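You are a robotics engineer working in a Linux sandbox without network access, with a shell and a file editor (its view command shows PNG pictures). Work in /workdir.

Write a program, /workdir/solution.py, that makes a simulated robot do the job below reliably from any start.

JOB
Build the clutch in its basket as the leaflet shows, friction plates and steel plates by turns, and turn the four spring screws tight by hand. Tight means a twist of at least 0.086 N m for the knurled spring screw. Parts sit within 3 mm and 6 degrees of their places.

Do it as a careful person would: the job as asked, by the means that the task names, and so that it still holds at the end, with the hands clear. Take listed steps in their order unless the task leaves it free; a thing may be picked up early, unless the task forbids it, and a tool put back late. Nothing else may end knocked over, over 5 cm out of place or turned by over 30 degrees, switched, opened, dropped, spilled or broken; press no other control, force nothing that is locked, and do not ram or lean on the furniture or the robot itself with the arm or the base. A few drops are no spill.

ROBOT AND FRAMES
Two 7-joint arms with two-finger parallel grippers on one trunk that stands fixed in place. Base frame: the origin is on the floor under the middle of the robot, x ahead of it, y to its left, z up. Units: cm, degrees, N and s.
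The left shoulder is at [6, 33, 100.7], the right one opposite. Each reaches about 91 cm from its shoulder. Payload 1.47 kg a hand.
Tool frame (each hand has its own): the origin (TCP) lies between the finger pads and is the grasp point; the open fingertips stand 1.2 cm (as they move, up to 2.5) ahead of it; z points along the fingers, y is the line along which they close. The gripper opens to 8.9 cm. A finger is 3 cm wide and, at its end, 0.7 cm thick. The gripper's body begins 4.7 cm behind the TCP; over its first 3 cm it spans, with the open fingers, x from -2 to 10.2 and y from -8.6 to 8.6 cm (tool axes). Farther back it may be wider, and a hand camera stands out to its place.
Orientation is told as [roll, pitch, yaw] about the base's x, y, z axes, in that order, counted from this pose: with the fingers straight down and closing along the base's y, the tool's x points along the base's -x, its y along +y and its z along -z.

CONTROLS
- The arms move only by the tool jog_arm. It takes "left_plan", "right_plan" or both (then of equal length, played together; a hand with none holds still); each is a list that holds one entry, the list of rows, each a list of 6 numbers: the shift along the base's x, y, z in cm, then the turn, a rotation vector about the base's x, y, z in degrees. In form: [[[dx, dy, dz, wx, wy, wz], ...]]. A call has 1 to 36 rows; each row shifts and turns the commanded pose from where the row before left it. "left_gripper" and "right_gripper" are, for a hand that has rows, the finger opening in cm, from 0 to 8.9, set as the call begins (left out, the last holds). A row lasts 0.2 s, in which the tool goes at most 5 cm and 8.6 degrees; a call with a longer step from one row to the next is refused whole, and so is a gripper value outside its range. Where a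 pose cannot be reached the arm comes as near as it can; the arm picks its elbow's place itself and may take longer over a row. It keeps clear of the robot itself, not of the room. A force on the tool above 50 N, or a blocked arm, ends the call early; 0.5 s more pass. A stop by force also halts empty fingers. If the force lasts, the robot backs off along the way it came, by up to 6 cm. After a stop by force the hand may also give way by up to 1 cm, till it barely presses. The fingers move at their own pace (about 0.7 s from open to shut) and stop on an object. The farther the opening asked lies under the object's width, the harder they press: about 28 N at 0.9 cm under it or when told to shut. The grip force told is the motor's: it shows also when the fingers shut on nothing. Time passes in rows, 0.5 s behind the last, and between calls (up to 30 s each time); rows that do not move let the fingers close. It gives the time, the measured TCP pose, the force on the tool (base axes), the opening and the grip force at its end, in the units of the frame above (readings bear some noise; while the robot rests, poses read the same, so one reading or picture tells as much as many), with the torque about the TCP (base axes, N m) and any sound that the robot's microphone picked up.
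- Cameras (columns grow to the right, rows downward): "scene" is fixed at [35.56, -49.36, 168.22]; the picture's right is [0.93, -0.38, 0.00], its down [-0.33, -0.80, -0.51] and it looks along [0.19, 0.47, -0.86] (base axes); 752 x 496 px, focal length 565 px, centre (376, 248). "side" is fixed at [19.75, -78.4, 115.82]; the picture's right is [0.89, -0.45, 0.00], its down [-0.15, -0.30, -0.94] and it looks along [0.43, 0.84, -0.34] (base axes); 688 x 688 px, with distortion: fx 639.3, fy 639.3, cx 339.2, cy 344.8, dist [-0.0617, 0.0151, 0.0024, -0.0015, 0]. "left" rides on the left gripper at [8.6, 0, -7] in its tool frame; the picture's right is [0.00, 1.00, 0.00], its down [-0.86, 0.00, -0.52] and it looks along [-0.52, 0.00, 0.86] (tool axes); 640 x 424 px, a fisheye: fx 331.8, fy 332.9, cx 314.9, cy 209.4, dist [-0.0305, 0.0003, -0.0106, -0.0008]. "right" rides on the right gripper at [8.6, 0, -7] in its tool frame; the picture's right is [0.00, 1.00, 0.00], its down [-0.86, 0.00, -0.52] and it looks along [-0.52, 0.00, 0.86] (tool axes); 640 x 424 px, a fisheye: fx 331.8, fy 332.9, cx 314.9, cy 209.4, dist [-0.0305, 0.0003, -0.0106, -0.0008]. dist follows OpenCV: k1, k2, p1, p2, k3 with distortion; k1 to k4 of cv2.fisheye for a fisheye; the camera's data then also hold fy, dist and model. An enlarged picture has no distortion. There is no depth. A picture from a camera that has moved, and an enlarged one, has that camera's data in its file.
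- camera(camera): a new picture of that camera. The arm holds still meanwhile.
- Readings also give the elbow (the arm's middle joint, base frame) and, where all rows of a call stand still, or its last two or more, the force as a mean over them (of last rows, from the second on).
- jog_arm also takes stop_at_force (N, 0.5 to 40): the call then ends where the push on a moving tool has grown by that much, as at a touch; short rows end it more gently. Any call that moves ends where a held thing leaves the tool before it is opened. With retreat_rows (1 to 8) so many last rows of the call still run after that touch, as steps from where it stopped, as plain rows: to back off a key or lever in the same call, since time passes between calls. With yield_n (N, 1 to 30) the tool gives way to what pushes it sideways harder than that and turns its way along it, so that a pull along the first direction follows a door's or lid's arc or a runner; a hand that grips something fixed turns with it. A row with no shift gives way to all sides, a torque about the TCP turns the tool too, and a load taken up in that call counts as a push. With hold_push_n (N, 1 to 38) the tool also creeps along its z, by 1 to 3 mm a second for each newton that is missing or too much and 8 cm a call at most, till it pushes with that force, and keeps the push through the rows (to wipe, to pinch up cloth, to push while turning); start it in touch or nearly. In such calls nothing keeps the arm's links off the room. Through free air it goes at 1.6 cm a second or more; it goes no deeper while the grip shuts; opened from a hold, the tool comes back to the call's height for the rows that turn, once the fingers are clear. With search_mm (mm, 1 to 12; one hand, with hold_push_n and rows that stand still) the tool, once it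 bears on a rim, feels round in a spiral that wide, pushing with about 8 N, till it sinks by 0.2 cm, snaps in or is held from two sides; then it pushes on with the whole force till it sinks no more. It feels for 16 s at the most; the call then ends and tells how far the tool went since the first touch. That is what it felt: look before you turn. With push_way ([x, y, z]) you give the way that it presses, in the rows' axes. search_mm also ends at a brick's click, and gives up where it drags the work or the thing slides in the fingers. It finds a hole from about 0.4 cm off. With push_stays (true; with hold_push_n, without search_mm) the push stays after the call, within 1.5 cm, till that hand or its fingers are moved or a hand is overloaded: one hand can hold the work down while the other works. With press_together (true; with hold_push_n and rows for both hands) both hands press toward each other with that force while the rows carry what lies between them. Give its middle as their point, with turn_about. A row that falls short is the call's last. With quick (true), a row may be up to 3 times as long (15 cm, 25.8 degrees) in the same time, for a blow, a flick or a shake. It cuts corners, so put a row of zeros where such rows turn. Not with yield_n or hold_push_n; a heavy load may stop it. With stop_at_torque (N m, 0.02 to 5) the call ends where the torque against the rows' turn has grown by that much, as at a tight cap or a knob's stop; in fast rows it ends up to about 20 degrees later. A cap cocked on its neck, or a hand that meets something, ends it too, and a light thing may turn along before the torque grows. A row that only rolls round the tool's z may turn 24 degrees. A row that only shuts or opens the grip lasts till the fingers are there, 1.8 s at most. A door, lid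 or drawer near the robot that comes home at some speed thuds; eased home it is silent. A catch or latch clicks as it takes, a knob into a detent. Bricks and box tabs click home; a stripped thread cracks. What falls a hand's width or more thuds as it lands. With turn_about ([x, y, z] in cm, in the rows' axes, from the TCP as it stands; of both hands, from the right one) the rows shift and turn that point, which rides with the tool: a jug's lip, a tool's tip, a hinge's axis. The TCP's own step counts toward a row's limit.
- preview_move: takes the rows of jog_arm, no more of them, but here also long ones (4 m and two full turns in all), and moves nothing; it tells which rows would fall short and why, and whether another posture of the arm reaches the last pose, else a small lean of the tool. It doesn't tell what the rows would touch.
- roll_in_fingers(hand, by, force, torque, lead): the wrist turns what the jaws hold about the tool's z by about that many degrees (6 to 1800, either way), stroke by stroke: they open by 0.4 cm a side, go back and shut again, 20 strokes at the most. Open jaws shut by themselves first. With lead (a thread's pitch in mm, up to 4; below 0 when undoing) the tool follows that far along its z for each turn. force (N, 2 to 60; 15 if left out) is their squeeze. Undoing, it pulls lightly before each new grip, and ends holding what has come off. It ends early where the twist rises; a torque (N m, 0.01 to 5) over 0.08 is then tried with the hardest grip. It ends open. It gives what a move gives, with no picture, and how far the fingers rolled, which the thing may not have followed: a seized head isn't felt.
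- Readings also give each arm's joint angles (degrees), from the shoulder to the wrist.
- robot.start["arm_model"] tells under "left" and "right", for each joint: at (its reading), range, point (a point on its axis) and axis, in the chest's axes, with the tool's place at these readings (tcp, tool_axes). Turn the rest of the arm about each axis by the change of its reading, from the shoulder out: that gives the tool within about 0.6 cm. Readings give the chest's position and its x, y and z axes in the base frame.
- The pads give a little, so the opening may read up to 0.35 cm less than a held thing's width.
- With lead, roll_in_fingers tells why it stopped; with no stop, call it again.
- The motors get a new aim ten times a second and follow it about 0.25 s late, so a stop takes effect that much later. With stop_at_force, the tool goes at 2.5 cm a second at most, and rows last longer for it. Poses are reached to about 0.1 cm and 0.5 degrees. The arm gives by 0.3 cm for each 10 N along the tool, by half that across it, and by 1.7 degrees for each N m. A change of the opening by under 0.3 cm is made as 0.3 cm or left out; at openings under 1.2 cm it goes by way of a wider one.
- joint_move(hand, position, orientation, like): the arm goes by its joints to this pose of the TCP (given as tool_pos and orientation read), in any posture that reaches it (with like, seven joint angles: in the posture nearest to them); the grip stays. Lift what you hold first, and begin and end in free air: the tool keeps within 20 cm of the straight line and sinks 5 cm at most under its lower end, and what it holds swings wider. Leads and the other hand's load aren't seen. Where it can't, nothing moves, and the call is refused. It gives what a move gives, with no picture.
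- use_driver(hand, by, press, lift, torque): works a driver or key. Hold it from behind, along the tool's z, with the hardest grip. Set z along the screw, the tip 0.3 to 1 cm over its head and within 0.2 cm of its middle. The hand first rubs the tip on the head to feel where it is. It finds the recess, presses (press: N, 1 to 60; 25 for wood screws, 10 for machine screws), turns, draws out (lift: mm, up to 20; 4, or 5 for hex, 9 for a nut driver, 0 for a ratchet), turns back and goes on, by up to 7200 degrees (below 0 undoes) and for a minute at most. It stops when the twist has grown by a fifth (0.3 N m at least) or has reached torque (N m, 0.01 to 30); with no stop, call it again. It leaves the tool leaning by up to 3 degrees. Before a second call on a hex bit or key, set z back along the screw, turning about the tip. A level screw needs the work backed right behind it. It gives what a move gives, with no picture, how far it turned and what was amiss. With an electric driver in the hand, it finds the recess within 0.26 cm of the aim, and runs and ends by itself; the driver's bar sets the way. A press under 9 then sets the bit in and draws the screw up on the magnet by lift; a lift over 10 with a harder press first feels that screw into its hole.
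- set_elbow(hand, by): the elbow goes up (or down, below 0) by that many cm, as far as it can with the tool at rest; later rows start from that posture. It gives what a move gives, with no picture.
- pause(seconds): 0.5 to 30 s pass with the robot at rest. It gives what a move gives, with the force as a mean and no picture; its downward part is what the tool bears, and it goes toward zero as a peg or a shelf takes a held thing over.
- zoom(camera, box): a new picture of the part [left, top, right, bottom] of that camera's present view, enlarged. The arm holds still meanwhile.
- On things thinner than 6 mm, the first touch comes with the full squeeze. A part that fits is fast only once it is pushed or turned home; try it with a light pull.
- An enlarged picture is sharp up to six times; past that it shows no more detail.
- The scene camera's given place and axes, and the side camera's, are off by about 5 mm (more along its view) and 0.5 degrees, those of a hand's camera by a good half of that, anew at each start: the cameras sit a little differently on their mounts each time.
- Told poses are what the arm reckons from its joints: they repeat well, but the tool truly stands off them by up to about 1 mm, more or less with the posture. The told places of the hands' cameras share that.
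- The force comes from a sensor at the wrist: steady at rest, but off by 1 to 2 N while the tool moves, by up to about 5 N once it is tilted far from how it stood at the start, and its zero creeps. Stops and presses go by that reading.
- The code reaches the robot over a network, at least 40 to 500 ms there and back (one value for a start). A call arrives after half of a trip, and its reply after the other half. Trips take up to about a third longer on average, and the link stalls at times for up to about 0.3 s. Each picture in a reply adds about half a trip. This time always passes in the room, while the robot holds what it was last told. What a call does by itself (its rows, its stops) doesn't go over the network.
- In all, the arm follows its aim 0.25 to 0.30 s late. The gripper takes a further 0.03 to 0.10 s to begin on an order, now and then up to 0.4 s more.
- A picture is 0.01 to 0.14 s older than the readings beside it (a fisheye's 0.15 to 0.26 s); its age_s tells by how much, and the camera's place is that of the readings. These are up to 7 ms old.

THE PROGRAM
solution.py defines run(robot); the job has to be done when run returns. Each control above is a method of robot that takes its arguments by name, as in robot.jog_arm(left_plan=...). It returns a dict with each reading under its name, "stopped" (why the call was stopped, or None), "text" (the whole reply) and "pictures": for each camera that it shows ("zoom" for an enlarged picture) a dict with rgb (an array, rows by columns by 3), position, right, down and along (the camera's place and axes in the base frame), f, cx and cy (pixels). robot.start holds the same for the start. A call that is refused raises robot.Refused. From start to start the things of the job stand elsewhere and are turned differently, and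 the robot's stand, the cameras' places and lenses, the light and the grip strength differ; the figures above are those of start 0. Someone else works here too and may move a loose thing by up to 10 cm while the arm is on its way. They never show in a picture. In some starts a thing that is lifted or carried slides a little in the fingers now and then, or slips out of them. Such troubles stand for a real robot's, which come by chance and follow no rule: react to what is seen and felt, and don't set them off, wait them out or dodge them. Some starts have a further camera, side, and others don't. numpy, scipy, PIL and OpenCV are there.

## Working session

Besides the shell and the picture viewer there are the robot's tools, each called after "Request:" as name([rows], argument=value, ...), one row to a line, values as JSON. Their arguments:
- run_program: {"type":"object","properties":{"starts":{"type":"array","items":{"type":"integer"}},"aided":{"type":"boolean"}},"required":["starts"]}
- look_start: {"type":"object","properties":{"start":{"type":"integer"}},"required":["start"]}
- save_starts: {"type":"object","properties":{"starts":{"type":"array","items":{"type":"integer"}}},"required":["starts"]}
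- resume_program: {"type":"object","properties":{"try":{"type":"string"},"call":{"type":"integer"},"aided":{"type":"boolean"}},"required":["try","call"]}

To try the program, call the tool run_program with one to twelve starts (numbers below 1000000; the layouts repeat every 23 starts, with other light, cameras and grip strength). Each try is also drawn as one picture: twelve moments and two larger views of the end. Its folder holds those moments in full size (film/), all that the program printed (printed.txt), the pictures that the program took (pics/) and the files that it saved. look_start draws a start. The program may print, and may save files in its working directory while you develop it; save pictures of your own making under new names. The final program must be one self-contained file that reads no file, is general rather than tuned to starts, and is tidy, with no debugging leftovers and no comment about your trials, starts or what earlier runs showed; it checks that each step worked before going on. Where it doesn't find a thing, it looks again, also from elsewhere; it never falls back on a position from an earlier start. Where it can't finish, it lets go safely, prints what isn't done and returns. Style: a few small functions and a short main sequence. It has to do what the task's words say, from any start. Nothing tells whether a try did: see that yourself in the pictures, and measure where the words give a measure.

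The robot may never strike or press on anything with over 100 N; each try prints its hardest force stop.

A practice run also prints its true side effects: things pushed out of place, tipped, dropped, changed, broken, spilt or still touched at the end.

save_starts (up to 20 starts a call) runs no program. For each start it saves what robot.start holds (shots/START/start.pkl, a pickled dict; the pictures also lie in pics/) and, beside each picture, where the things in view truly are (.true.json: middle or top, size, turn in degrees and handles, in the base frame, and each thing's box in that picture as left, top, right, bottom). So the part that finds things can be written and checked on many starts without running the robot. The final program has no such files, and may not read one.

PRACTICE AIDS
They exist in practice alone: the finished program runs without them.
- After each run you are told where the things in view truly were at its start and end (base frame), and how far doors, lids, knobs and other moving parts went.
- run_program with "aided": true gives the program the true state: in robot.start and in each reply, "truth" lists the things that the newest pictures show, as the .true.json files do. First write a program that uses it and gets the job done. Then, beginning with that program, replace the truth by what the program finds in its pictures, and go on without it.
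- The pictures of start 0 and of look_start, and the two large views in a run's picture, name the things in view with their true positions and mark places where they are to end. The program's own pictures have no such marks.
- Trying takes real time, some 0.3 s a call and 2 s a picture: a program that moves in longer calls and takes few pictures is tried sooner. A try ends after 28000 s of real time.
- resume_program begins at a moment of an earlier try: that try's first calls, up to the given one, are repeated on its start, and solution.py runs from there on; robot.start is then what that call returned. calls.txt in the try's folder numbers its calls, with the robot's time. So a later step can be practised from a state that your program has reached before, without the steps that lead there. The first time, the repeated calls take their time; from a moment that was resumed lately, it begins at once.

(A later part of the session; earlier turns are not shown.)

```bash
cd /workdir; mkdir -p dev; cat > dev/truth.py <<'E'
import json,glob,pickle
def truth(i):
    d={}
    for f in glob.glob(f'/workdir/shots/{i}/pics/*.true.json'):
        for t in json.load(open(f))['things']:
            d[(t['name'],tuple(t.get('centre',t.get('top',[]))))]=t
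    return sorted(d.values(),key=lambda t:(t['name'],t['centre'][1]))
def start(i): return pickle.load(open(f'/workdir/shots/{i}/start.pkl','rb'))
E
python3 -c "
import sys; sys.path.insert(0,'dev')
from truth import *
names=set()
for i in range(23):
    s=start(i); T=truth(i)
    print('==',i,s['left_tool_pos'],s['right_tool_pos'],s['chest position'],list(s['pictures']), s['pictures']['left']['f'],s['pictures']['left']['rgb'].shape)
    for t in T: names.add(t['name'])
    def f(n,y=True): return ' '.join('(%.0f,%.0f,%.1f'%tuple(t['centre'])+(' y%d t%d'%(t['yaw'],t['tilt']) if y else (' t%d'%t['tilt'] if t['tilt'] else ''))+')' for t in T if n in t['name'])
    print(' P',f('pressure'),' F',f('friction',0),' S',f('steel',0))
    print(' spr',f('clutch spring',0),' scr',f('screw'))
print(names)
"
```

```text
== 0 [37.95, 9.75, 109.28] [39.06, -24.75, 109.2] [0.0, -0.0, 100.7] ['scene', 'right', 'left', 'side'] 331.8 (424, 640, 3)
 P (65,47,75.9 y125 t9)  F (54,25,75.5) (70,25,75.5) (54,41,75.5)  S (53,-33,75.5) (54,-18,75.5)
 spr (64,-34,75.1) (66,-28,75.1) (64,-22,75.1) (51,-3,75.1)  scr (83,-25,75.0 y51 t98) (85,-20,75.0 y-17 t98) (74,-19,76.0 y-89 t0) (64,-9,75.0 y67 t99)
== 1 [42.5, 18.43, 105.37] [43.48, -15.91, 102.18] [-0.01, 0.0, 100.71] ['scene', 'right', 'left', 'side'] 331.8 (424, 640, 3)
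 P (62,55,76.0 y164 t10)  F (50,31,75.5) (65,33,75.5) (50,46,75.5)  S (49,-19,75.5) (50,-4,75.5)
 spr (62,-20,75.1) (61,-15,75.1) (60,-6,75.1) (68,-1,75.1)  scr (75,-19,75.0 y-7 t100) (80,-13,75.0 y84 t100) (67,-6,75.0 y-53 t98) (59,1,75.0 y-38 t100)
== 2 [38.03, 9.28, 111.08] [47.06, -33.62, 103.06] [0.01, -0.01, 100.7] ['scene', 'right', 'left', 'side'] 331.8 (424, 640, 3)
 P (66,32,76.4 y116 t0)  F (68,19,75.5) (52,21,75.5) (54,36,75.5)  S (55,-38,75.5) (56,-24,75.5)
 spr (68,-33,75.1) (81,-31,75.1) (66,-20,75.1) (64,-13,75.1)  scr (74,-28,75.1 y-90 t0) (66,-37,75.0 y95 t98) (85,-31,75.0 y45 t98) (68,-28,75.0 y106 t99) (74,-21,76.0 y-90 t0)
== 3 [44.88, 11.35, 102.98] [40.05, -34.71, 107.98] [0.01, -0.0, 100.69] ['scene', 'right', 'left', 'side'] 331.8 (424, 640, 3)
 P (64,48,75.8 y-85 t8)  F (69,24,75.5) (53,24,75.5) (54,40,75.5)  S (54,-35,75.5) (55,-20,75.5)
 spr (66,-43,75.1) (69,-25,75.1) (66,-19,75.1) (52,-7,75.1)  scr (67,-32,75.0 y95 t98) (85,-26,75.0 y11 t98) (74,-21,76.0 y-90 t0) (74,-16,76.0 y-90 t0)
== 4 [44.06, 14.11, 102.87] [42.7, -17.84, 101.94] [0.0, 0.01, 100.69] ['scene', 'right', 'left', 'side'] 331.8 (424, 640, 3)
 P (67,49,76.2 y-126 t6)  F (52,28,75.5) (70,28,75.5) (53,43,75.5)  S (56,-28,75.5) (54,-13,75.5)
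 spr (69,-17,75.1) (67,-13,75.1) (69,-6,75.1) (68,-1,75.1)  scr (68,-29,75.0 y-63 t100) (74,-20,76.0 y-90 t0) (78,-17,75.0 y-91 t98) (73,-6,75.0 y-39 t100)
== 5 [43.99, 14.3, 105.1] [39.93, -23.42, 106.44] [0.0, -0.0, 100.68] ['scene', 'right', 'left', 'side'] 331.8 (424, 640, 3)
 P (67,42,76.4 y-152 t0)  F (65,28,75.5) (50,33,75.5) (48,49,75.5)  S (49,-30,75.5) (50,-15,75.5)
 spr (59,-26,75.1) (63,-19,75.1) (59,-14,75.1) (65,-7,75.1)  scr (70,-25,76.0 y-90 t0) (76,-23,75.0 y-11 t98) (79,-17,75.0 y91 t98) (70,-11,76.0 y-90 t0)
== 6 [45.62, 7.72, 104.57] [45.72, -44.71, 105.54] [0.01, -0.0, 100.69] ['scene', 'right', 'left', 'side'] 331.8 (424, 640, 3)
 P (65,28,76.2 y-159 t13)  F (56,18,75.5) (70,18,75.5) (54,33,75.5)  S (55,-39,75.5) (57,-24,75.5)
 spr (66,-40,75.1) (70,-23,75.1) (75,-15,75.1) (62,-14,75.1)  scr (87,-36,75.0 y-101 t100) (74,-30,76.0 y-90 t0) (74,-21,76.0 y-90 t0) (71,-16,75.0 y114 t98)
== 7 [37.05, 12.68, 108.68] [39.12, -24.8, 105.06] [0.0, -0.01, 100.71] ['scene', 'right', 'left', 'side'] 331.8 (424, 640, 3)
 P (46,44,76.3 y22 t13)  F (50,28,75.5) (34,29,75.5) (35,44,75.5)  S (33,-28,75.5) (34,-13,75.5)
 spr (44,-21,75.1) (44,-14,75.1) (42,-3,75.1) (55,-3,75.1)  scr (50,-17,75.1 y-92 t0) (56,-29,75.0 y-52 t98) (71,-21,75.0 y-36 t98) (58,-18,75.0 y-114 t98) (50,-10,76.0 y-92 t0)
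== 8 [38.99, 3.39, 106.21] [46.3, -40.79, 106.34] [0.01, 0.0, 100.72] ['scene', 'right', 'left', 'side'] 331.8 (424, 640, 3)
 P (69,42,75.9 y-114 t9)  F (70,18,75.5) (54,22,75.5) (54,38,75.5)  S (56,-36,75.5) (54,-22,75.5)
 spr (79,-42,75.1) (67,-32,75.1) (70,-23,75.1) (64,-21,75.1)  scr (73,-39,75.0 y-69 t100) (76,-28,76.0 y-91 t0) (83,-26,75.0 y-107 t100) (66,-14,75.0 y137 t98)
== 9 [38.01, 9.43, 109.15] [55.79, -33.19, 101.74] [0.0, 0.02, 100.71] ['scene', 'right', 'left', 'side'] 331.8 (424, 640, 3)
 P (70,46,76.0 y58 t10)  F (70,23,75.5) (52,26,75.5) (54,41,75.5)  S (56,-32,75.5) (53,-18,75.5)
 spr (67,-26,75.1) (65,-18,75.1) (67,-12,75.1) (57,-8,75.1)  scr (74,-23,75.1 y-90 t0) (71,-31,75.0 y-170 t98) (74,-25,76.0 y-90 t0) (74,-21,76.0 y-90 t0) (76,-7,75.0 y-33 t98)
== 10 [44.83, 11.52, 102.64] [41.15, -21.24, 104.23] [0.01, -0.0, 100.71] ['scene', 'right', 'left', 'side'] 331.8 (424, 640, 3)
 P (70,42,76.4 y-74 t0)  F (70,23,75.5) (52,28,75.5) (56,43,75.5)  S (57,-32,75.5) (59,-18,75.5)
 spr (68,-30,75.1) (68,-24,75.1) (71,-20,75.1) (76,1,75.1)  scr (79,-36,75.0 y-123 t98) (75,-30,76.0 y-90 t0) (86,-21,75.0 y74 t98) (75,-21,76.0 y-90 t0)
== 11 [36.66, 13.76, 110.84] [42.14, -19.16, 103.77] [0.0, 0.02, 100.69] ['scene', 'right', 'left', 'side'] 331.8 (424, 640, 3)
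 P (65,48,76.0 y177 t10)  F (63,29,75.5) (48,34,75.5) (53,49,75.5)  S (50,-25,75.5) (53,-10,75.5)
 spr (63,-37,75.1) (63,-24,75.1) (65,-15,75.1) (63,-6,75.1)  scr (70,-18,75.1 y-90 t0) (77,-26,75.0 y-34 t98) (70,-20,76.0 y-90 t0) (78,-18,75.0 y-6 t100) (70,-4,75.0 y127 t98)
== 12 [37.6, 10.78, 109.4] [42.26, -24.96, 101.43] [0.01, -0.0, 100.7] ['scene', 'right', 'left', 'side'] 331.8 (424, 640, 3)
 P (61,62,75.8 y-32 t8)  F (64,37,75.5) (49,39,75.5) (52,55,75.5)  S (49,-18,75.5) (48,-3,75.5)
 spr (74,-23,75.1) (64,-12,75.1) (60,-10,75.1) (64,-5,75.1)  scr (70,-13,75.1 y-90 t0) (81,-26,75.0 y42 t98) (79,-16,75.0 y-26 t98) (78,-11,75.0 y84 t98) (63,-0,75.0 y-69 t98)
== 13 [48.02, 23.44, 100.9] [42.62, -18.06, 108.03] [-0.01, 0.0, 100.72] ['scene', 'right', 'left', 'side'] 331.8 (424, 640, 3)
 P (63,45,76.1 y61 t12)  F (68,35,75.5) (53,37,75.5) (54,52,75.5)  S (56,-23,75.5) (52,-9,75.5)
 spr (76,-26,75.1) (68,-20,75.1) (63,-10,75.1) (71,4,75.1)  scr (82,-21,75.0 y-35 t98) (84,-12,75.0 y-74 t98) (70,-12,75.0 y96 t98) (65,-2,75.0 y151 t98)
== 14 [38.66, 6.19, 110.15] [43.09, -24.32, 107.85] [0.0, 0.01, 100.7] ['scene', 'right', 'left', 'side'] 331.8 (424, 640, 3)
 P (69,35,76.4 y2 t0)  F (70,23,75.5) (52,24,75.5) (52,39,75.5)  S (55,-32,75.5) (58,-17,75.5)
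 spr (67,-31,75.1) (69,-24,75.1) (68,-19,75.1) (69,-12,75.1)  scr (74,-36,75.0 y-85 t98) (83,-24,75.0 y-65 t98) (74,-21,76.0 y-90 t0) (75,-9,75.0 y-104 t98)
== 15 [45.22, 9.86, 103.43] [39.62, -23.93, 108.95] [0.0, -0.0, 100.69] ['scene', 'right', 'left', 'side'] 331.8 (424, 640, 3)
 P (63,41,76.4 y-47 t0)  F (60,28,75.5) (46,31,75.5) (46,46,75.5)  S (44,-25,75.5) (43,-10,75.5)
 spr (74,-29,75.1) (60,-17,75.1) (54,-14,75.1) (56,-8,75.1)  scr (64,-20,76.0 y-90 t0) (81,-18,75.0 y104 t98) (64,-16,76.0 y-90 t0) (66,-2,75.0 y-106 t98)
== 16 [43.79, 15.01, 103.24] [40.72, -21.9, 104.63] [0.0, -0.01, 100.69] ['scene', 'right', 'left', 'side'] 331.8 (424, 640, 3)
 P (64,39,76.5 y-6 t2)  F (54,28,75.5) (69,28,75.5) (54,43,75.6 t2)  S (54,-28,75.5) (53,-13,75.5)
 spr (71,-27,75.1) (67,-23,75.1) (64,-14,75.1) (72,-10,75.1)  scr (76,-29,76.0 y-87 t0) (88,-28,75.0 y-129 t98) (76,-24,76.0 y-87 t0) (74,-7,75.3 y-40 t180)
== 17 [38.85, 5.21, 109.68] [38.75, -25.33, 110.6] [0.0, 0.01, 100.71] ['scene', 'right', 'left', 'side'] 331.8 (424, 640, 3)
 P (58,46,75.8 y123 t8)  F (60,21,75.5) (45,23,75.5) (46,38,75.5)  S (43,-35,75.5) (44,-20,75.5)
 spr (60,-39,75.1) (54,-26,75.1) (58,-26,75.1) (56,-16,75.1)  scr (72,-35,75.0 y53 t100) (76,-28,75.0 y-8 t98) (66,-23,76.0 y-90 t0) (66,-19,76.0 y-90 t0)
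== 18 [44.77, 11.88, 100.96] [41.07, -21.25, 109.4] [-0.01, -0.03, 100.7] ['scene', 'right', 'left', 'side'] 331.8 (424, 640, 3)
 P (65,50,76.4 y95 t0)  F (48,31,75.5) (65,33,75.5) (50,46,75.5)  S (52,-24,75.5) (53,-9,75.5)
 spr (75,-29,75.1) (75,-16,75.1) (64,-10,75.1) (63,-5,75.1)  scr (64,-24,75.0 y138 t98) (76,-22,75.0 y133 t98) (80,-14,75.0 y71 t98) (66,1,75.0 y-167 t99)
== 19 [45.98, 5.42, 102.29] [48.73, -41.58, 101.94] [0.01, 0.01, 100.7] ['scene', 'right', 'left', 'side'] 331.8 (424, 640, 3)
 P (67,45,76.2 y-151 t7)  F (48,21,75.5) (65,23,75.5) (48,37,75.5)  S (49,-34,75.5) (49,-19,75.5)
 spr (73,-38,75.1) (59,-28,75.1) (60,-9,75.1) (53,-9,75.1)  scr (63,-34,75.0 y-120 t98) (84,-24,75.0 y36 t98) (79,-18,75.0 y104 t100) (72,-1,75.0 y43 t98)
== 20 [42.86, 17.48, 104.65] [36.45, -14.39, 109.65] [0.0, 0.01, 100.7] ['scene', 'right', 'left', 'side'] 331.8 (424, 640, 3)
 P (44,52,76.4 y78 t5)  F (29,31,75.5) (45,33,75.5) (28,46,75.5)  S (28,-19,75.5) (28,-4,75.5)
 spr (39,-26,75.1) (40,-7,75.1) (47,-1,75.1) (38,0,75.1)  scr (55,-23,75.0 y-81 t98) (60,-13,75.0 y16 t98) (66,-12,75.0 y-53 t98) (46,-9,76.0 y-82 t0)
== 21 [36.79, 13.54, 107.54] [41.19, -21.06, 107.08] [0.0, -0.02, 100.7] ['scene', 'right', 'left', 'side'] 331.8 (424, 640, 3)
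 P (66,52,76.4 y165 t5)  F (47,32,75.5) (65,33,75.5) (49,47,75.5)  S (48,-20,75.5) (48,-6,75.5)
 spr (64,-29,75.1) (63,-17,75.1) (59,-8,75.1) (58,-0,75.1)  scr (70,-13,75.1 y-90 t0) (65,-24,75.0 y-77 t100) (77,-15,75.0 y-129 t98) (70,-11,76.0 y-90 t0) (70,-1,75.0 y25 t100)
== 22 [41.62, 20.17, 106.49] [35.65, -16.24, 111.74] [0.0, 0.0, 100.71] ['scene', 'right', 'left', 'side'] 331.8 (424, 640, 3)
 P (65,57,75.9 y14 t10)  F (49,32,75.5) (65,33,75.5) (48,47,75.5)  S (48,-22,75.5) (47,-7,75.5)
 spr (62,-20,75.1) (64,-12,75.1) (61,-7,75.1) (61,-1,75.1)  scr (76,-23,75.0 y-26 t98) (76,-14,75.0 y-29 t98) (83,-12,75.0 y-10 t99) (70,-1,75.0 y-3 t98)
{'wooden plate rest', 'leaflet', 'drilled screw block', 'brown friction plate', 'knurled spring screw', 'clutch spring', 'red pressure plate', 'plain steel plate'}
```

```bash
cd /workdir; cat > solution.py <<'E'
import numpy as np, pickle
from scipy.spatial.transform import Rotation as Rot
def run(robot):
    s=robot.start
    print(s.keys())
    print(s.get('truth'))
    r=robot.zoom(camera='side',box=[360,190,610,410])
    print(r['text']); print({k:(v if k!='rgb' else v.shape) for k,v in r['pictures']['zoom'].items()})
    r=robot.zoom(camera='side',box=[295,325,410,425])
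    # left camera looks straight down onto basket
    r=robot.joint_move(hand='left',position=[62,6,100],orientation=[0,0,0])
    print(r['text'])
    r=robot.camera(camera='left')
    print(r['text'])
    r=robot.jog_arm(left_plan=[[[0,0,0,0,-5,0]]*5])
    print(r['text'], list(r['pictures']))
    r=robot.zoom(camera='left',box=[120,60,520,400])
    print(r['text']); print({k:(v if k!='rgb' else v.shape) for k,v in r['pictures']['zoom'].items()})
    r=robot.jog_arm(left_plan=[[[0,0,-1,0,7,0]]*8])
    print(r['text'], list(r['pictures']))
    r=robot.camera(camera='left')
    r=robot.zoom(camera='left',box=[195,90,435,330])
    print(r['text']); print({k:(v if k!='rgb' else v.shape) for k,v in r['pictures']['zoom'].items()})
    print(robot.preview_move(left_plan=[[[30,0,0,0,0,0],[0,0,0,0,0,170]]]))
E
```

```text
(no output)
```

Request:
run_program(starts=[0], aided=true)

```text
start 0: the program ran to its end; ended at 7 s after 10 calls; force stops 0; side effects: none; picture: runs/003_start0/film.png
truly, at the start (base frame, cm): brown friction plate middle [54.0, 25.2, 75.5], turned -90.0 degrees; plain steel plate middle [53.5, -17.6, 75.5], turned -80.0 degrees; brown friction plate middle [54.0, 40.6, 75.5], turned -72.0 degrees; plain steel plate middle [53.4, -32.6, 75.5], turned -58.0 degrees; brown friction plate middle [69.5, 25.2, 75.5], turned -54.0 degrees; red pressure plate middle [65.3, 47.3, 75.9], turned 125.0 degrees; clutch spring middle [50.9, -2.7, 75.1], turned -34.0 degrees; clutch spring middle [64.1, -22.2, 75.1], turned 165.0 degrees; clutch spring middle [66.3, -27.8, 75.1], turned 68.0 degrees; clutch spring middle [63.6, -33.6, 75.1], turned -62.0 degrees; knurled spring screw middle [64.0, -9.2, 75.0], turned 67.0 degrees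; knurled spring screw middle [74.3, -19.3, 76.0], turned -89.0 degrees; knurled spring screw middle [82.6, -24.8, 75.0], turned 51.0 degrees; knurled spring screw middle [84.9, -20.3, 75.0], turned -17.0 degrees; wooden plate rest middle [53.4, -25.1, 74.7], turned -91.0 degrees; wooden plate rest middle [54.0, 32.9, 74.7], turned -90.0 degrees
truly, at the end (base frame, cm): brown friction plate middle [54.0, 25.2, 75.5], turned -90.0 degrees; plain steel plate middle [53.5, -17.6, 75.5], turned -80.0 degrees; brown friction plate middle [54.0, 40.6, 75.5], turned -72.0 degrees; plain steel plate middle [53.4, -32.6, 75.5], turned -58.0 degrees; brown friction plate middle [69.5, 25.2, 75.5], turned -54.0 degrees; red pressure plate middle [65.3, 47.3, 75.9], turned 125.0 degrees; clutch spring middle [50.9, -2.7, 75.1], turned -34.0 degrees; clutch spring middle [64.1, -22.2, 75.1], turned 165.0 degrees; clutch spring middle [66.3, -27.8, 75.1], turned 68.0 degrees; clutch spring middle [63.6, -33.6, 75.1], turned -62.0 degrees; knurled spring screw middle [64.0, -9.2, 75.0], turned 67.0 degrees; knurled spring screw middle [74.3, -19.3, 76.0], turned -89.0 degrees; knurled spring screw middle [82.6, -24.8, 75.0], turned 51.0 degrees; knurled spring screw middle [84.9, -20.3, 75.0], turned -17.0 degrees; leaflet middle [89.1, 6.4, 87.3], turned -89.0 degrees; wooden plate rest middle [69.5, 32.9, 74.7], turned -90.0 degrees
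 cm and 0.0 degrees; no clear posture reaches the last pose from here)', 'left hand would fall short': 'row 1, 2 (row 1: the arm is stretched; short by 29.9 cm and 0.0 degrees; no clear posture reaches the last pose from here)', 'truth': [{'name': 'brown friction plate', 'centre': [54.0, 25.2, 75.5], 'size': [12.1, 12.1, 0.3], 'yaw': -90.0, 'tilt': 0, 'foot_top_z': [75.4, 75.7]}, {'name': 'plain steel plate', 'centre': [53.5, -17.6, 75.5], 'size': [10.9, 10.9, 0.2], 'yaw': -80.0, 'tilt': 0, 'foot_top_z': [75.4, 75.6]}, {'name': 'brown friction plate', 'centre': [54.0, 40.6, 75.5], 'size': [12.1, 12.1, 0.3], 'yaw': -72.0, 'tilt': 0, 'foot_top_z': [75.4, 75.7]}, {'name': 'plain steel plate', 'centre': [53.4, -32.6, 75.5], 'size': [10.9, 10.9, 0.2], 'yaw': -58.0, 'tilt': 0, 'foot_top_z': [75.4, 75.6]}, {'name': 'brown friction plate', 'centre': [69.5, 25.2, 75.5], 'size': [12.1, 12.1, 0.3], 'yaw': -54.0, 'tilt': 0, 'foot_top_z': [75.4, 75.7]}, {'name': 'red pressure plate', 'centre': [65.3, 47.3, 75.9], 'size': [10.9, 10.9, 2.1], 'yaw': 125.0, 'tilt': 9, 'foot_top_z': [73.8, 78.0]}, {'name': 'clutch spring', 'centre': [50.9, -2.7, 75.1], 'size': [1.8, 1.8, 2.2], 'yaw': -34.0, 'tilt': 0, 'foot_top_z': [74.0, 76.2]}, {'name': 'clutch spring', 'centre': [64.1, -22.2, 75.1], 'size': [1.8, 1.8, 2.2], 'yaw': 165.0, 'tilt': 0, 'foot_top_z': [74.0, 76.2]}, {'name': 'clutch spring', 'centre': [66.3, -27.8, 75.1], 'size': [1.8, 1.8, 2.2], 'yaw': 68.0, 'tilt': 0, 'foot_top_z': [74.0, 76.2]}, {'name': 'clutch spring', 'centre': [63.6, -33.6, 75.1], 'size': [1.8, 1.8, 2.2], 'yaw': -62.0, 'tilt': 0, 'foot_top_z': [74.0, 76.2]}, {'name': 'knurled spring screw', 'centre': [64.0, -9.2, 75.0], 'size': [2.0, 2.0, 2.7], 'yaw': 67.0, 'tilt': 99, 'foot_top_z': [73.9, 76.2]}, {'name': 'knurled spring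 screw', 'centre': [74.3, -19.3, 76.0], 'size': [2.0, 2.0, 2.7], 'yaw': -89.0, 'tilt': 0, 'foot_top_z': [74.7, 77.4]}, {'name': 'knurled spring screw', 'centre': [82.6, -24.8, 75.0], 'size': [2.0, 2.0, 2.7], 'yaw': 51.0, 'tilt': 98, 'foot_top_z': [73.7, 76.4]}, {'name': 'knurled spring screw', 'centre': [84.9, -20.3, 75.0], 'size': [2.0, 2.0, 2.7], 'yaw': -17.0, 'tilt': 98, 'foot_top_z': [73.7, 76.4]}, {'name': 'leaflet', 'centre': [89.1, 6.4, 87.3], 'size': [42.0, 19.3, 26.5], 'yaw': -89.0, 'tilt': 0, 'foot_top_z': [74.0, 100.5]}, {'name': 'wooden plate rest', 'centre': [69.5, 32.9, 74.7], 'size': [28.0, 6.6, 1.4], 'yaw': -90.0, 'tilt': 0, 'foot_top_z': [74.0, 75.4]}], 'pictures': {}}
```

```bash
cd /workdir; ls -R runs/003_start0; cat runs/003_start0/calls.txt; cut -c1-600 runs/003_start0/printed.txt | grep -v "^right_\|^chest"
```

```text
runs/003_start0:
calls.txt
film
film.png
pics
printed.txt
solution.py

runs/003_start0/film:
00_0s.png
01_0s.png
02_0s.png
03_7s.png
04_7s.png
05_7s.png
06_7s.png
07_7s.png
08_7s.png
09_7s.png
10_7s.png
11_7s.png

runs/003_start0/pics:
000_left.json
000_left.png
000_right.json
000_right.png
000_scene.json
000_scene.png
000_side.json
000_side.png
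001_zoom.json
001_zoom.png
002_zoom.json
002_zoom.png
004_left.json
004_left.png
006_zoom.json
006_zoom.png
009_left.json
009_left.png
010_zoom.json
010_zoom.png
1 0.1 s zoom
2 0.3 s zoom
3 2.3 s joint_move
4 2.4 s camera
5 4.2 s jog_arm
6 4.3 s zoom
7 6.7 s jog_arm
8 6.8 s camera
9 7.0 s zoom
10 7.2 s preview_move
dict_keys(['stopped', 'text', 'time', 'left_tool_pos', 'left_orientation', 'left_contact_force', 'left_wrist_torque', 'left_opening', 'left_finger_force', 'left_joint angles', 'left_elbow', 'right_tool_pos', 'right_orientation', 'right_contact_force', 'right_wrist_torque', 'right_opening', 'right_finger_force', 'right_joint angles', 'right_elbow', 'chest position', 'chest axes', 'truth', 'pictures', 'arm_model'])
[{'name': 'brown friction plate', 'centre': [54.0, 25.2, 75.5], 'size': [12.1, 12.1, 0.3], 'yaw': -90.0, 'tilt': 0, 'foot_top_z': [75.4, 75.7]}, {'name': 'plain steel plate', 'centre': [53.5, -17.6, 75.5], 'size': [10.9, 10.9, 0.2], 'yaw': -80.0, 'tilt': 0, 'foot_top_z': [75.4, 75.6]}, {'name': 'brown friction plate', 'centre': [54.0, 40.6, 75.5], 'size': [12.1, 12.1, 0.3], 'yaw': -72.0, 'tilt': 0, 'foot_top_z': [75.4, 75.7]}, {'name': 'plain steel plate', 'centre': [53.4, -32.6, 75.5], 'size': [10.9, 10.9, 0.2], 'yaw': -58.0, 'tilt': 0, 'foot_top_z': [75.4, 75.6]}, {'name': 'brown friction pl
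2.70 times; it has an f, cx and cy of its own
{'position': array([ 19.75, -78.4 , 115.82]), 'right': array([ 0.8918, -0.4524,  0.    ]), 'down': array([-0.1529, -0.3015, -0.9411]), 'along': array([ 0.4258,  0.8393, -0.338 ]), 'f': 1726.1, 'cx': -56.3, 'cy': 468.3, 'age_s': 0.025, 'rgb': (688, 688, 3)}
time: 2.3
left_tool_pos: [62.06, 5.99, 99.99]
left_orientation: [-0.1, 0.2, 0.2]
left_contact_force: [0.2, 0.0, -0.2]
left_wrist_torque: [0.0, 0.03, -0.01]
left_opening: 8.89
left_finger_force: 0.0
left_joint angles: [5.3, 34.2, 31.5, 68.7, -17.0, 81.6, -145.1]
left_elbow: [25.91, 28.39, 122.39]
taken
time: 4.2
left_tool_pos: [62.01, 6.02, 100.01]
left_orientation: [0.1, -25.0, 0.0]
left_contact_force: [0.4, -0.5, -0.2]
left_wrist_torque: [0.08, 0.06, 0.05]
left_opening: 8.89
left_finger_force: 0.1
left_joint angles: [2.0, 15.1, 29.8, 102.2, -27.9, 45.5, -134.1]
left_elbow: [17.91, 30.01, 127.8]
left joints allow a turn about the tool's z of: [40.0, -320.0]
1.16 times; it has an f, cx and cy of its own
{'position': array([ 51.25,   6.11, 102.64]), 'right': array([1.1e-03, 1.0e+00, 1.0e-04]), 'down': array([ 5.579e-01, -7.000e-04,  8.299e-01]), 'along': array([ 8.299e-01, -8.000e-04, -5.579e-01]), 'f': 384.5, 'cx': 308.0, 'cy': 277.9, 'age_s': 0.19, 'rgb': (640, 640, 3)}
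time: 6.7
left_tool_pos: [61.95, 6.0, 93.75]
left_orientation: [0.2, 18.7, -0.1]
left_contact_force: [0.4, 0.3, 0.7]
left_wrist_torque: [-0.04, 0.03, 0.01]
left_opening: 8.89
left_finger_force: 0.0
left_joint angles: [16.1, 62.5, 27.8, 26.5, -15.4, 110.0, -150.1]
left_elbow: [32.41, 22.79, 110.11]
left hand out of reach, approached as far as the arm can: row 7 (row 7: the arm is stretched; short by 0.7 cm and 5.0 degrees)
left joints allow a turn about the tool's z of: [20.0, -330.0]
2.41 times; it has an f, cx and cy of its own
{'position': array([ 56.02,   6.13, 103.08]), 'right': array([0.0027, 1.    , 0.0025]), 'down': array([ 0.9764, -0.0032,  0.2162]), 'along': array([ 0.2162,  0.0019, -0.9764]), 'f': 798.1, 'cx': 319.6, 'cy': 318.0, 'age_s': 0.186, 'rgb': (640, 640, 3)}
{'stopped': None, 'text': 'left hand would fall short: row 1, 2 (row 1: the arm is stretched; short by 29.9 cm and 0.0 degrees; no clear posture reaches the last pose from here)', 'left hand would fall short': 'row 1, 2 (row 1: the arm is stretched; short by 29.9 cm and 0.0 degrees; no clear posture reaches the last pose from here)', 'truth': [{'name': 'brown friction plate', 'centre': [54.0, 25.2, 75.5], 'size': [12.1, 12.1, 0.3], 'yaw': -90.0, 'tilt': 0, 'foot_top_z': [75.4, 75.7]}, {'name': 'plain steel plate', 'centre': [53.5, -17.6, 75.5], 'size': [10.9, 10.9, 0.2], 'yaw': -80.0, 'tilt': 
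```

View /workdir/runs/003_start0/pics/006_zoom.png

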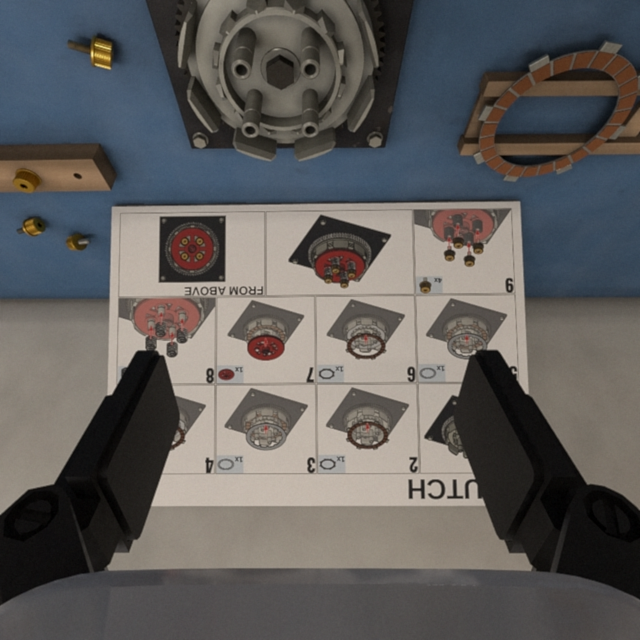

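View /workdir/runs/003_start0/pics/010_zoom.png

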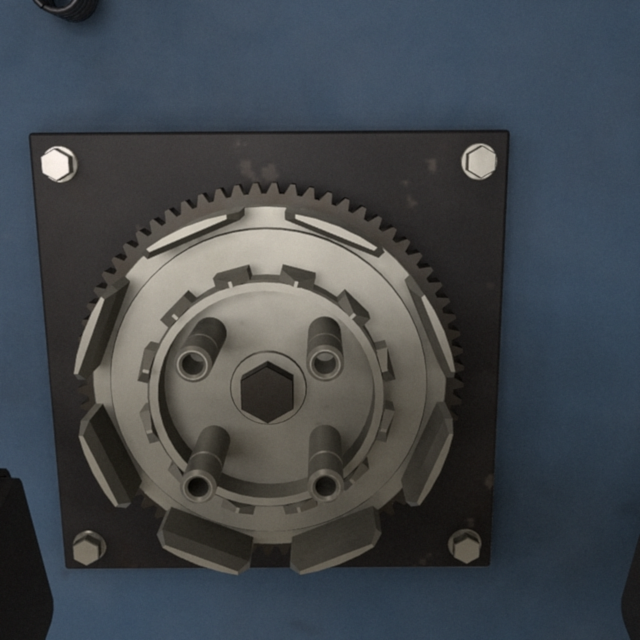

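View /workdir/runs/003_start0/pics/002_zoom.png

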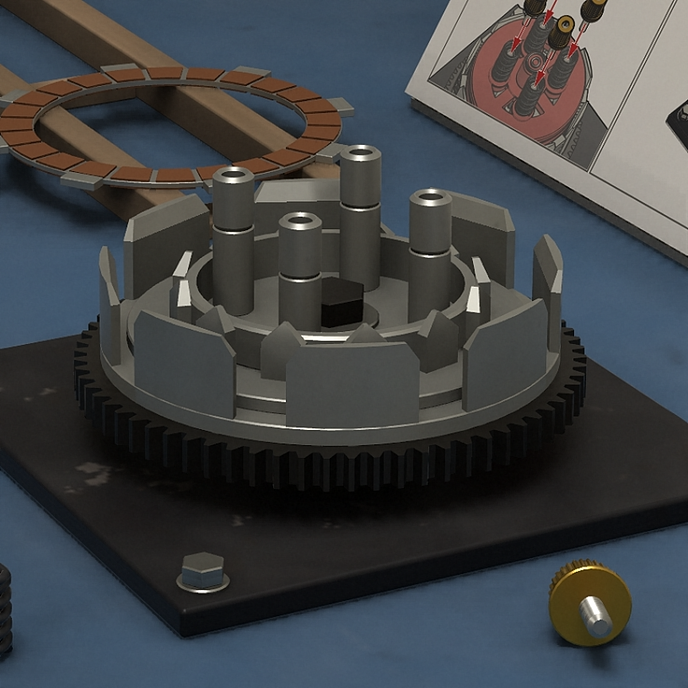

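```bash
cd /workdir; cat > solution.py <<'E'
import numpy as np, pickle
def run(robot):
    s=robot.start
    r=robot.joint_move(hand='left',position=[62,6,104],orientation=[0,-35,0])
    r=robot.camera(camera='left')
    for b in ([150,90,330,220],[310,90,490,220],[150,200,330,330],[310,200,490,330]):
        robot.zoom(camera='left',box=b)
    robot.zoom(camera='side',box=[205,260,320,375])
    robot.zoom(camera='side',box=[470,380,585,495])
    robot.zoom(camera='side',box=[370,460,485,575])
E
```

```text
(no output)
```

Request:
run_program(starts=[0], aided=true)

```text
start 0: the program ran to its end; ended at 4 s after 9 calls; force stops 0; side effects: none; picture: runs/004_start0/film.png
truly, at the start (base frame, cm): brown friction plate middle [54.0, 25.2, 75.5], turned -90.0 degrees; plain steel plate middle [53.5, -17.6, 75.5], turned -80.0 degrees; brown friction plate middle [54.0, 40.6, 75.5], turned -72.0 degrees; plain steel plate middle [53.4, -32.6, 75.5], turned -58.0 degrees; brown friction plate middle [69.5, 25.2, 75.5], turned -54.0 degrees; red pressure plate middle [65.3, 47.3, 75.9], turned 125.0 degrees; clutch spring middle [50.9, -2.7, 75.1], turned -34.0 degrees; clutch spring middle [64.1, -22.2, 75.1], turned 165.0 degrees; clutch spring middle [66.3, -27.8, 75.1], turned 68.0 degrees; clutch spring middle [63.6, -33.6, 75.1], turned -62.0 degrees; knurled spring screw middle [64.0, -9.2, 75.0], turned 67.0 degrees; knurled spring screw middle [74.3, -19.3, 76.0], turned -89.0 degrees; knurled spring screw middle [82.6, -24.8, 75.0], turned 51.0 degrees; knurled spring screw middle [84.9, -20.3, 75.0], turned -17.0 degrees; wooden plate rest middle [53.4, -25.1, 74.7], turned -91.0 degrees; wooden plate rest middle [54.0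, 32.9, 74.7], turned -90.0 degrees
truly, at the end (base frame, cm): brown friction plate middle [54.0, 25.2, 75.5], turned -90.0 degrees; plain steel plate middle [53.5, -17.6, 75.5], turned -80.0 degrees; brown friction plate middle [54.0, 40.6, 75.5], turned -72.0 degrees; plain steel plate middle [53.4, -32.6, 75.5], turned -58.0 degrees; brown friction plate middle [69.5, 25.2, 75.5], turned -54.0 degrees; red pressure plate middle [65.3, 47.3, 75.9], turned 125.0 degrees; clutch spring middle [50.9, -2.7, 75.1], turned -34.0 degrees; clutch spring middle [64.1, -22.2, 75.1], turned 165.0 degrees; clutch spring middle [66.3, -27.8, 75.1], turned 68.0 degrees; clutch spring middle [63.6, -33.6, 75.1], turned -62.0 degrees; knurled spring screw middle [64.0, -9.2, 75.0], turned 67.0 degrees; knurled spring screw middle [74.3, -19.3, 76.0], turned -89.0 degrees; knurled spring screw middle [82.6, -24.8, 75.0], turned 51.0 degrees; knurled spring screw middle [84.9, -20.3, 75.0], turned -17.0 degrees; leaflet middle [89.1, 6.4, 87.3], turned -89.0 degrees; wooden plate rest middle [53.4, -25.1, 74.7], turned -91.0 degrees
```

```bash
cd /workdir; cat > dev/mont.py <<'E'
import sys
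from PIL import Image, ImageDraw
def mont(files,out,cols=3,w=None,rot=0,label=True):
    ims=[Image.open(f).convert('RGB') if isinstance(f,str) else Image.fromarray(f) for f in files]
    if rot: ims=[i.rotate(rot) for i in ims]
    if w: ims=[i.resize((w,int(i.size[1]*w/i.size[0])),Image.LANCZOS) for i in ims]
    W=max(i.size[0] for i in ims);H=max(i.size[1] for i in ims)
    rows=(len(ims)+cols-1)//cols
    M=Image.new('RGB',(W*cols,H*rows))
    for k,i in enumerate(ims):
        M.paste(i,((k%cols)*W,(k//cols)*H))
        if label and isinstance(files[k],str): ImageDraw.Draw(M).text(((k%cols)*W+3,(k//cols)*H+3),files[k].split('/')[-1],fill=(255,255,0))
    M.save(out)
if __name__=='__main__':
    mont(sys.argv[4:],sys.argv[1],int(sys.argv[2]),int(sys.argv[3]) or None)
E
ls runs/004_start0/pics; cd runs/004_start0/pics; python3 -c "
import sys; sys.path.insert(0,'/workdir/dev')
from mont import *
import glob
z=sorted(glob.glob('*zoom.png'))
mont(z[:4][::-1],'/tmp/a.png',2,None,180)
mont(z[4:],'/tmp/b.png',3,560)
"
```

```text
000_left.json
000_left.png
000_right.json
000_right.png
000_scene.json
000_scene.png
000_side.json
000_side.png
002_left.json
002_left.png
003_zoom.json
003_zoom.png
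004_zoom.json
004_zoom.png
005_zoom.json
005_zoom.png
006_zoom.json
006_zoom.png
007_zoom.json
007_zoom.png
008_zoom.json
008_zoom.png
009_zoom.json
009_zoom.png
```

View /tmp/a.png

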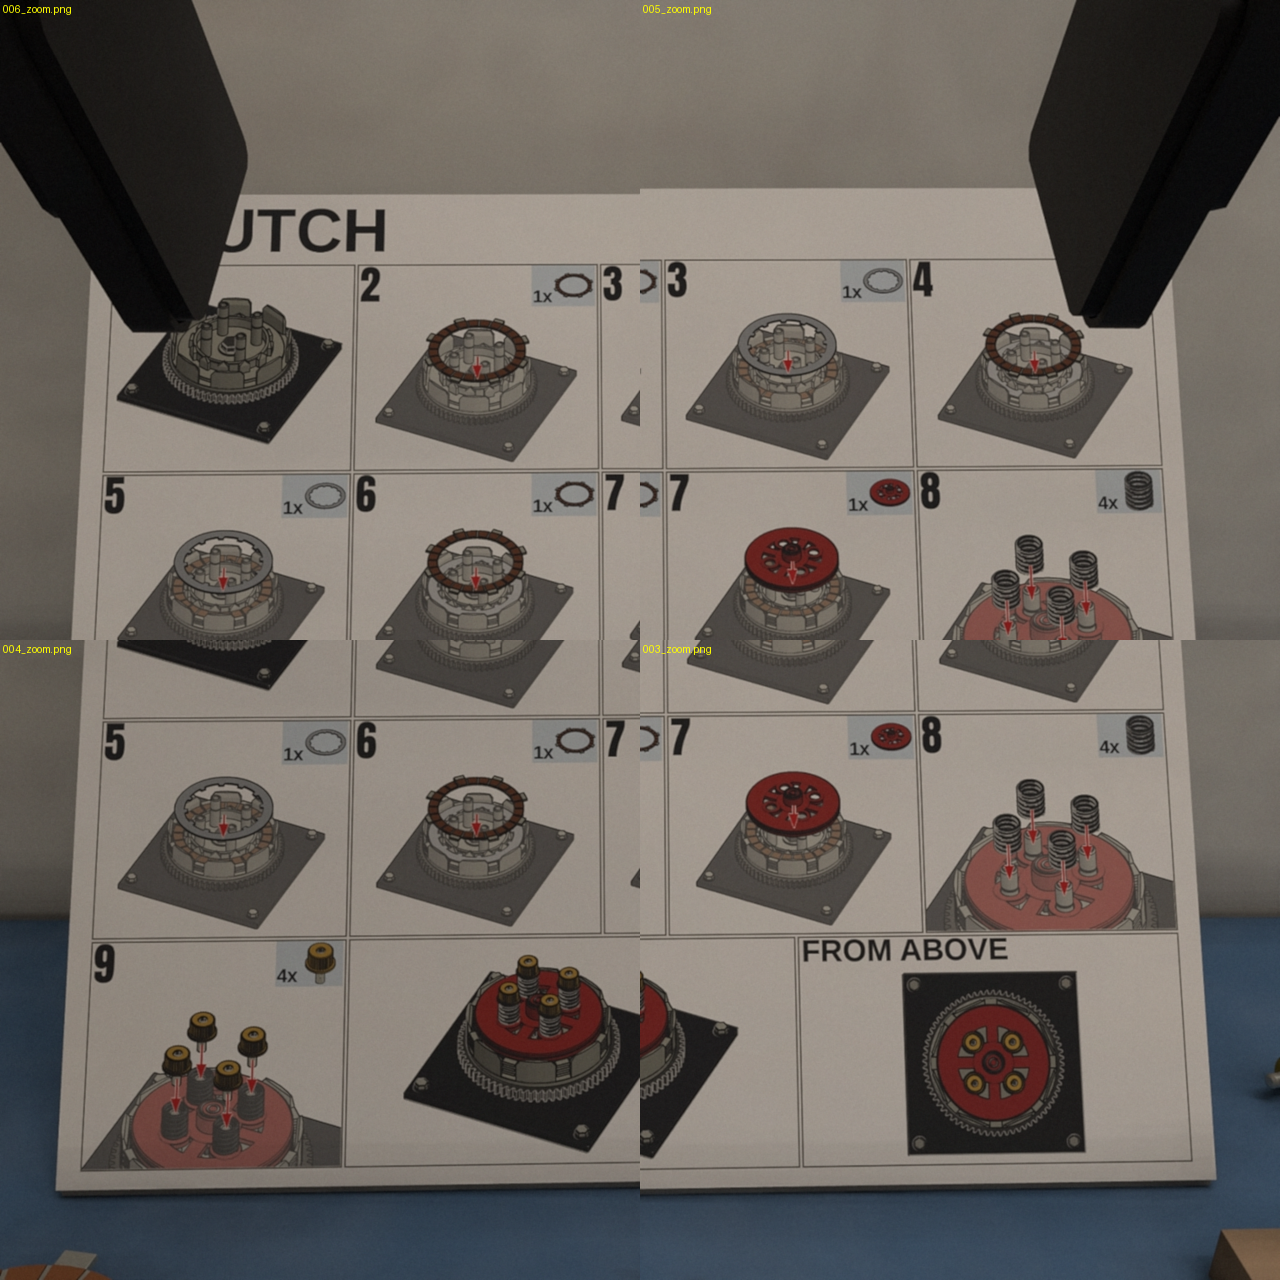

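View /tmp/b.png

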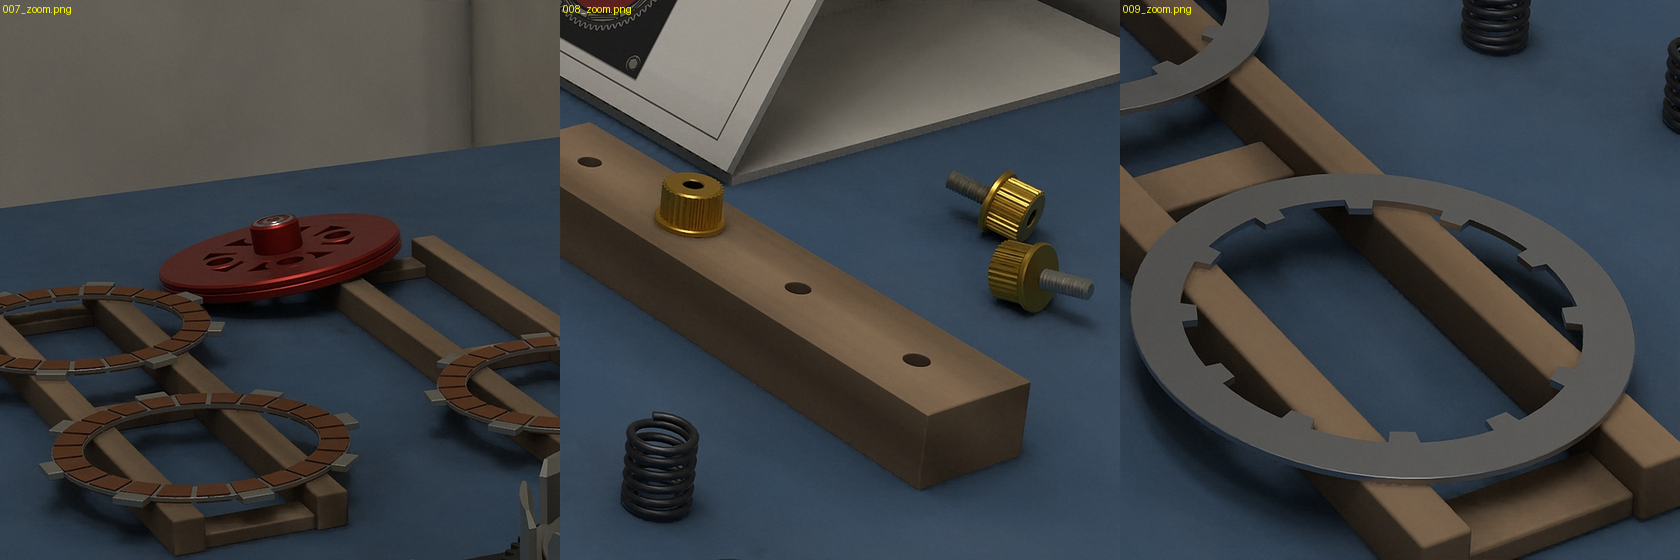

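```bash
cd /workdir
cat > dev/base.py <<'E'
import numpy as np, pickle, json, cv2
from scipy.spatial.transform import Rotation as Rot
DOWN=np.diag([-1.,1,-1])
def rot(v): return Rot.from_rotvec(np.asarray(v,float),degrees=True).as_matrix()
def ori(r=0,p=0,y=0): return Rot.from_euler('xyz',[r,p,y],degrees=True).as_matrix()@DOWN
class Hand:
    def __init__(s,robot,side):
        s.robot=robot;s.side=side;s.read(robot.start)
    def read(s,r):
        s.r=r
        if s.side+'_tool_pos' in r:
            s.p=np.array(r[s.side+'_tool_pos']);s.R=ori(*r[s.side+'_orientation'])
            s.opening=r[s.side+'_opening'];s.force=np.array(r[s.side+'_contact_force']);s.grip=r[s.side+'_finger_force']
        return r
    def say(s,tag=''):
        r=s.r;k=s.side
        extra=[l for l in r['text'].split('\n') if not l.startswith(('left_','right_','time','chest')) and 'joints allow' not in l]
        print(tag,k,'t',r.get('time'),r[k+'_tool_pos'],r[k+'_orientation'],'F',r[k+'_contact_force'],'T',r[k+'_wrist_torque'],'op',r[k+'_opening'],r[k+'_finger_force'],r['stopped'],extra)
    def jog(s,rows,opening=None,**kw):
        kw[s.side+'_plan']=[[[float(x) for x in row] for row in rows]]
        if opening is not None: kw[s.side+'_gripper']=float(opening)
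        return s.read(s.robot.jog_arm(**kw))
    def go(s,p=None,R=None,opening=None,step=3.,rest=0,**kw):
        p=s.p if p is None else np.asarray(p,float);R=s.R if R is None else R
        d=np.r_[p-s.p,Rot.from_matrix(R@s.R.T).as_rotvec(degrees=True)]
        n=int(max(np.linalg.norm(d[:3])/step,np.linalg.norm(d[3:])/8))+1
        rows=[d/n]*n+[np.zeros(6)]*rest
        for i in range(0,len(rows),36):
            r=s.jog(rows[i:i+36],opening,**kw)
            if r['stopped']: break
        return r
    def fingers(s,o): return s.jog([np.zeros(6)],o)
    def zoom_at(s,pt,rad):
        pos=s.p+s.R@[8.6,0,-7]
        a=np.radians(31.13)
        C=s.R@np.array([[0,1,0],[-np.cos(a),0,-np.sin(a)],[-np.sin(a),0,np.cos(a)]]).T
        q=(np.asarray(pt)-pos)@C
        th=np.arctan2(np.hypot(*q[:2]),q[2]);u=q[:2]/np.hypot(*q[:2])*th*(1-.03*th*th)*332+[315,209.4]
        h=332*np.arctan(rad/np.linalg.norm(q))
        box=[max(0,u[0]-h),max(0,u[1]-h),min(640,u[0]+h),min(424,u[1]+h)]
        return s.robot.zoom(camera=s.side,box=[int(b) for b in box])
def fixed_zoom(robot,cam,pt,rad,start=None):
    c=(start or robot.start)['pictures'][cam]
    d=np.asarray(pt)-c['position'];q=np.array([d@c['right'],d@c['down'],d@c['along']])
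    n=q[:2]/q[2]
    if 'dist' in c: n=n*(1+c['dist'][0]*(n@n))
    u=n*c['f']+[c['cx'],c['cy']];h=c['f']*rad/q[2]
    H,W=c['rgb'].shape[:2]
    return robot.zoom(camera=cam,box=[int(max(0,u[0]-h)),int(max(0,u[1]-h)),int(min(W,u[0]+h)),int(min(H,u[1]+h))])
E
cat > dev/e1.py <<'E'
def run(robot):
    L=Hand(robot,'left');R=Hand(robot,'right')
    # fingers in front of the side camera
    c=robot.start['pictures']['side'];P=c['position']+np.array([.4524,.8918,0])*42; 
    for yaw,ops in ((63.1,(8.9,6.5,2,0)),(153.1,(0,))):
        R.go(P,ori(0,0,yaw),rest=2);R.say()
        for o in ops:
            R.fingers(o);R.say(o)
            fixed_zoom(robot,'side',P+[0,0,2],8)
        fixed_zoom(robot,'side',P+[0,0,-1],3)
    R.go(P+[0,0,-14],ori(0,0,153.1),rest=2);R.say()
    fixed_zoom(robot,'side',P+[0,0,-5],14)
    R.go(P+[0,0,-14],ori(0,0,63.1),opening=2.6,rest=2);R.say()
    fixed_zoom(robot,'side',P+[0,0,-5],14)
    R.go([60,-48,92],ori(),rest=2)
    for o in (8.9,6.5,2,0):
        R.fingers(o);R.say(o)
        robot.zoom(camera='right',box=[100,200,530,424])
    for yaw,z in ((-20,90),(20,90),(60,90),(110,90),(160,90),(110,86),(60,96)):
        L.go([63.5,6,z],ori(0,0,yaw),rest=2);L.say()
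        L.zoom_at([63.5,6,78],9)
    L.go([63.5,6,88],ori(0,-30,0),rest=2);L.say()
    L.zoom_at([63.5,6,78],9)
E
cat dev/base.py dev/e1.py > solution.py
```

```text
(no output)
```

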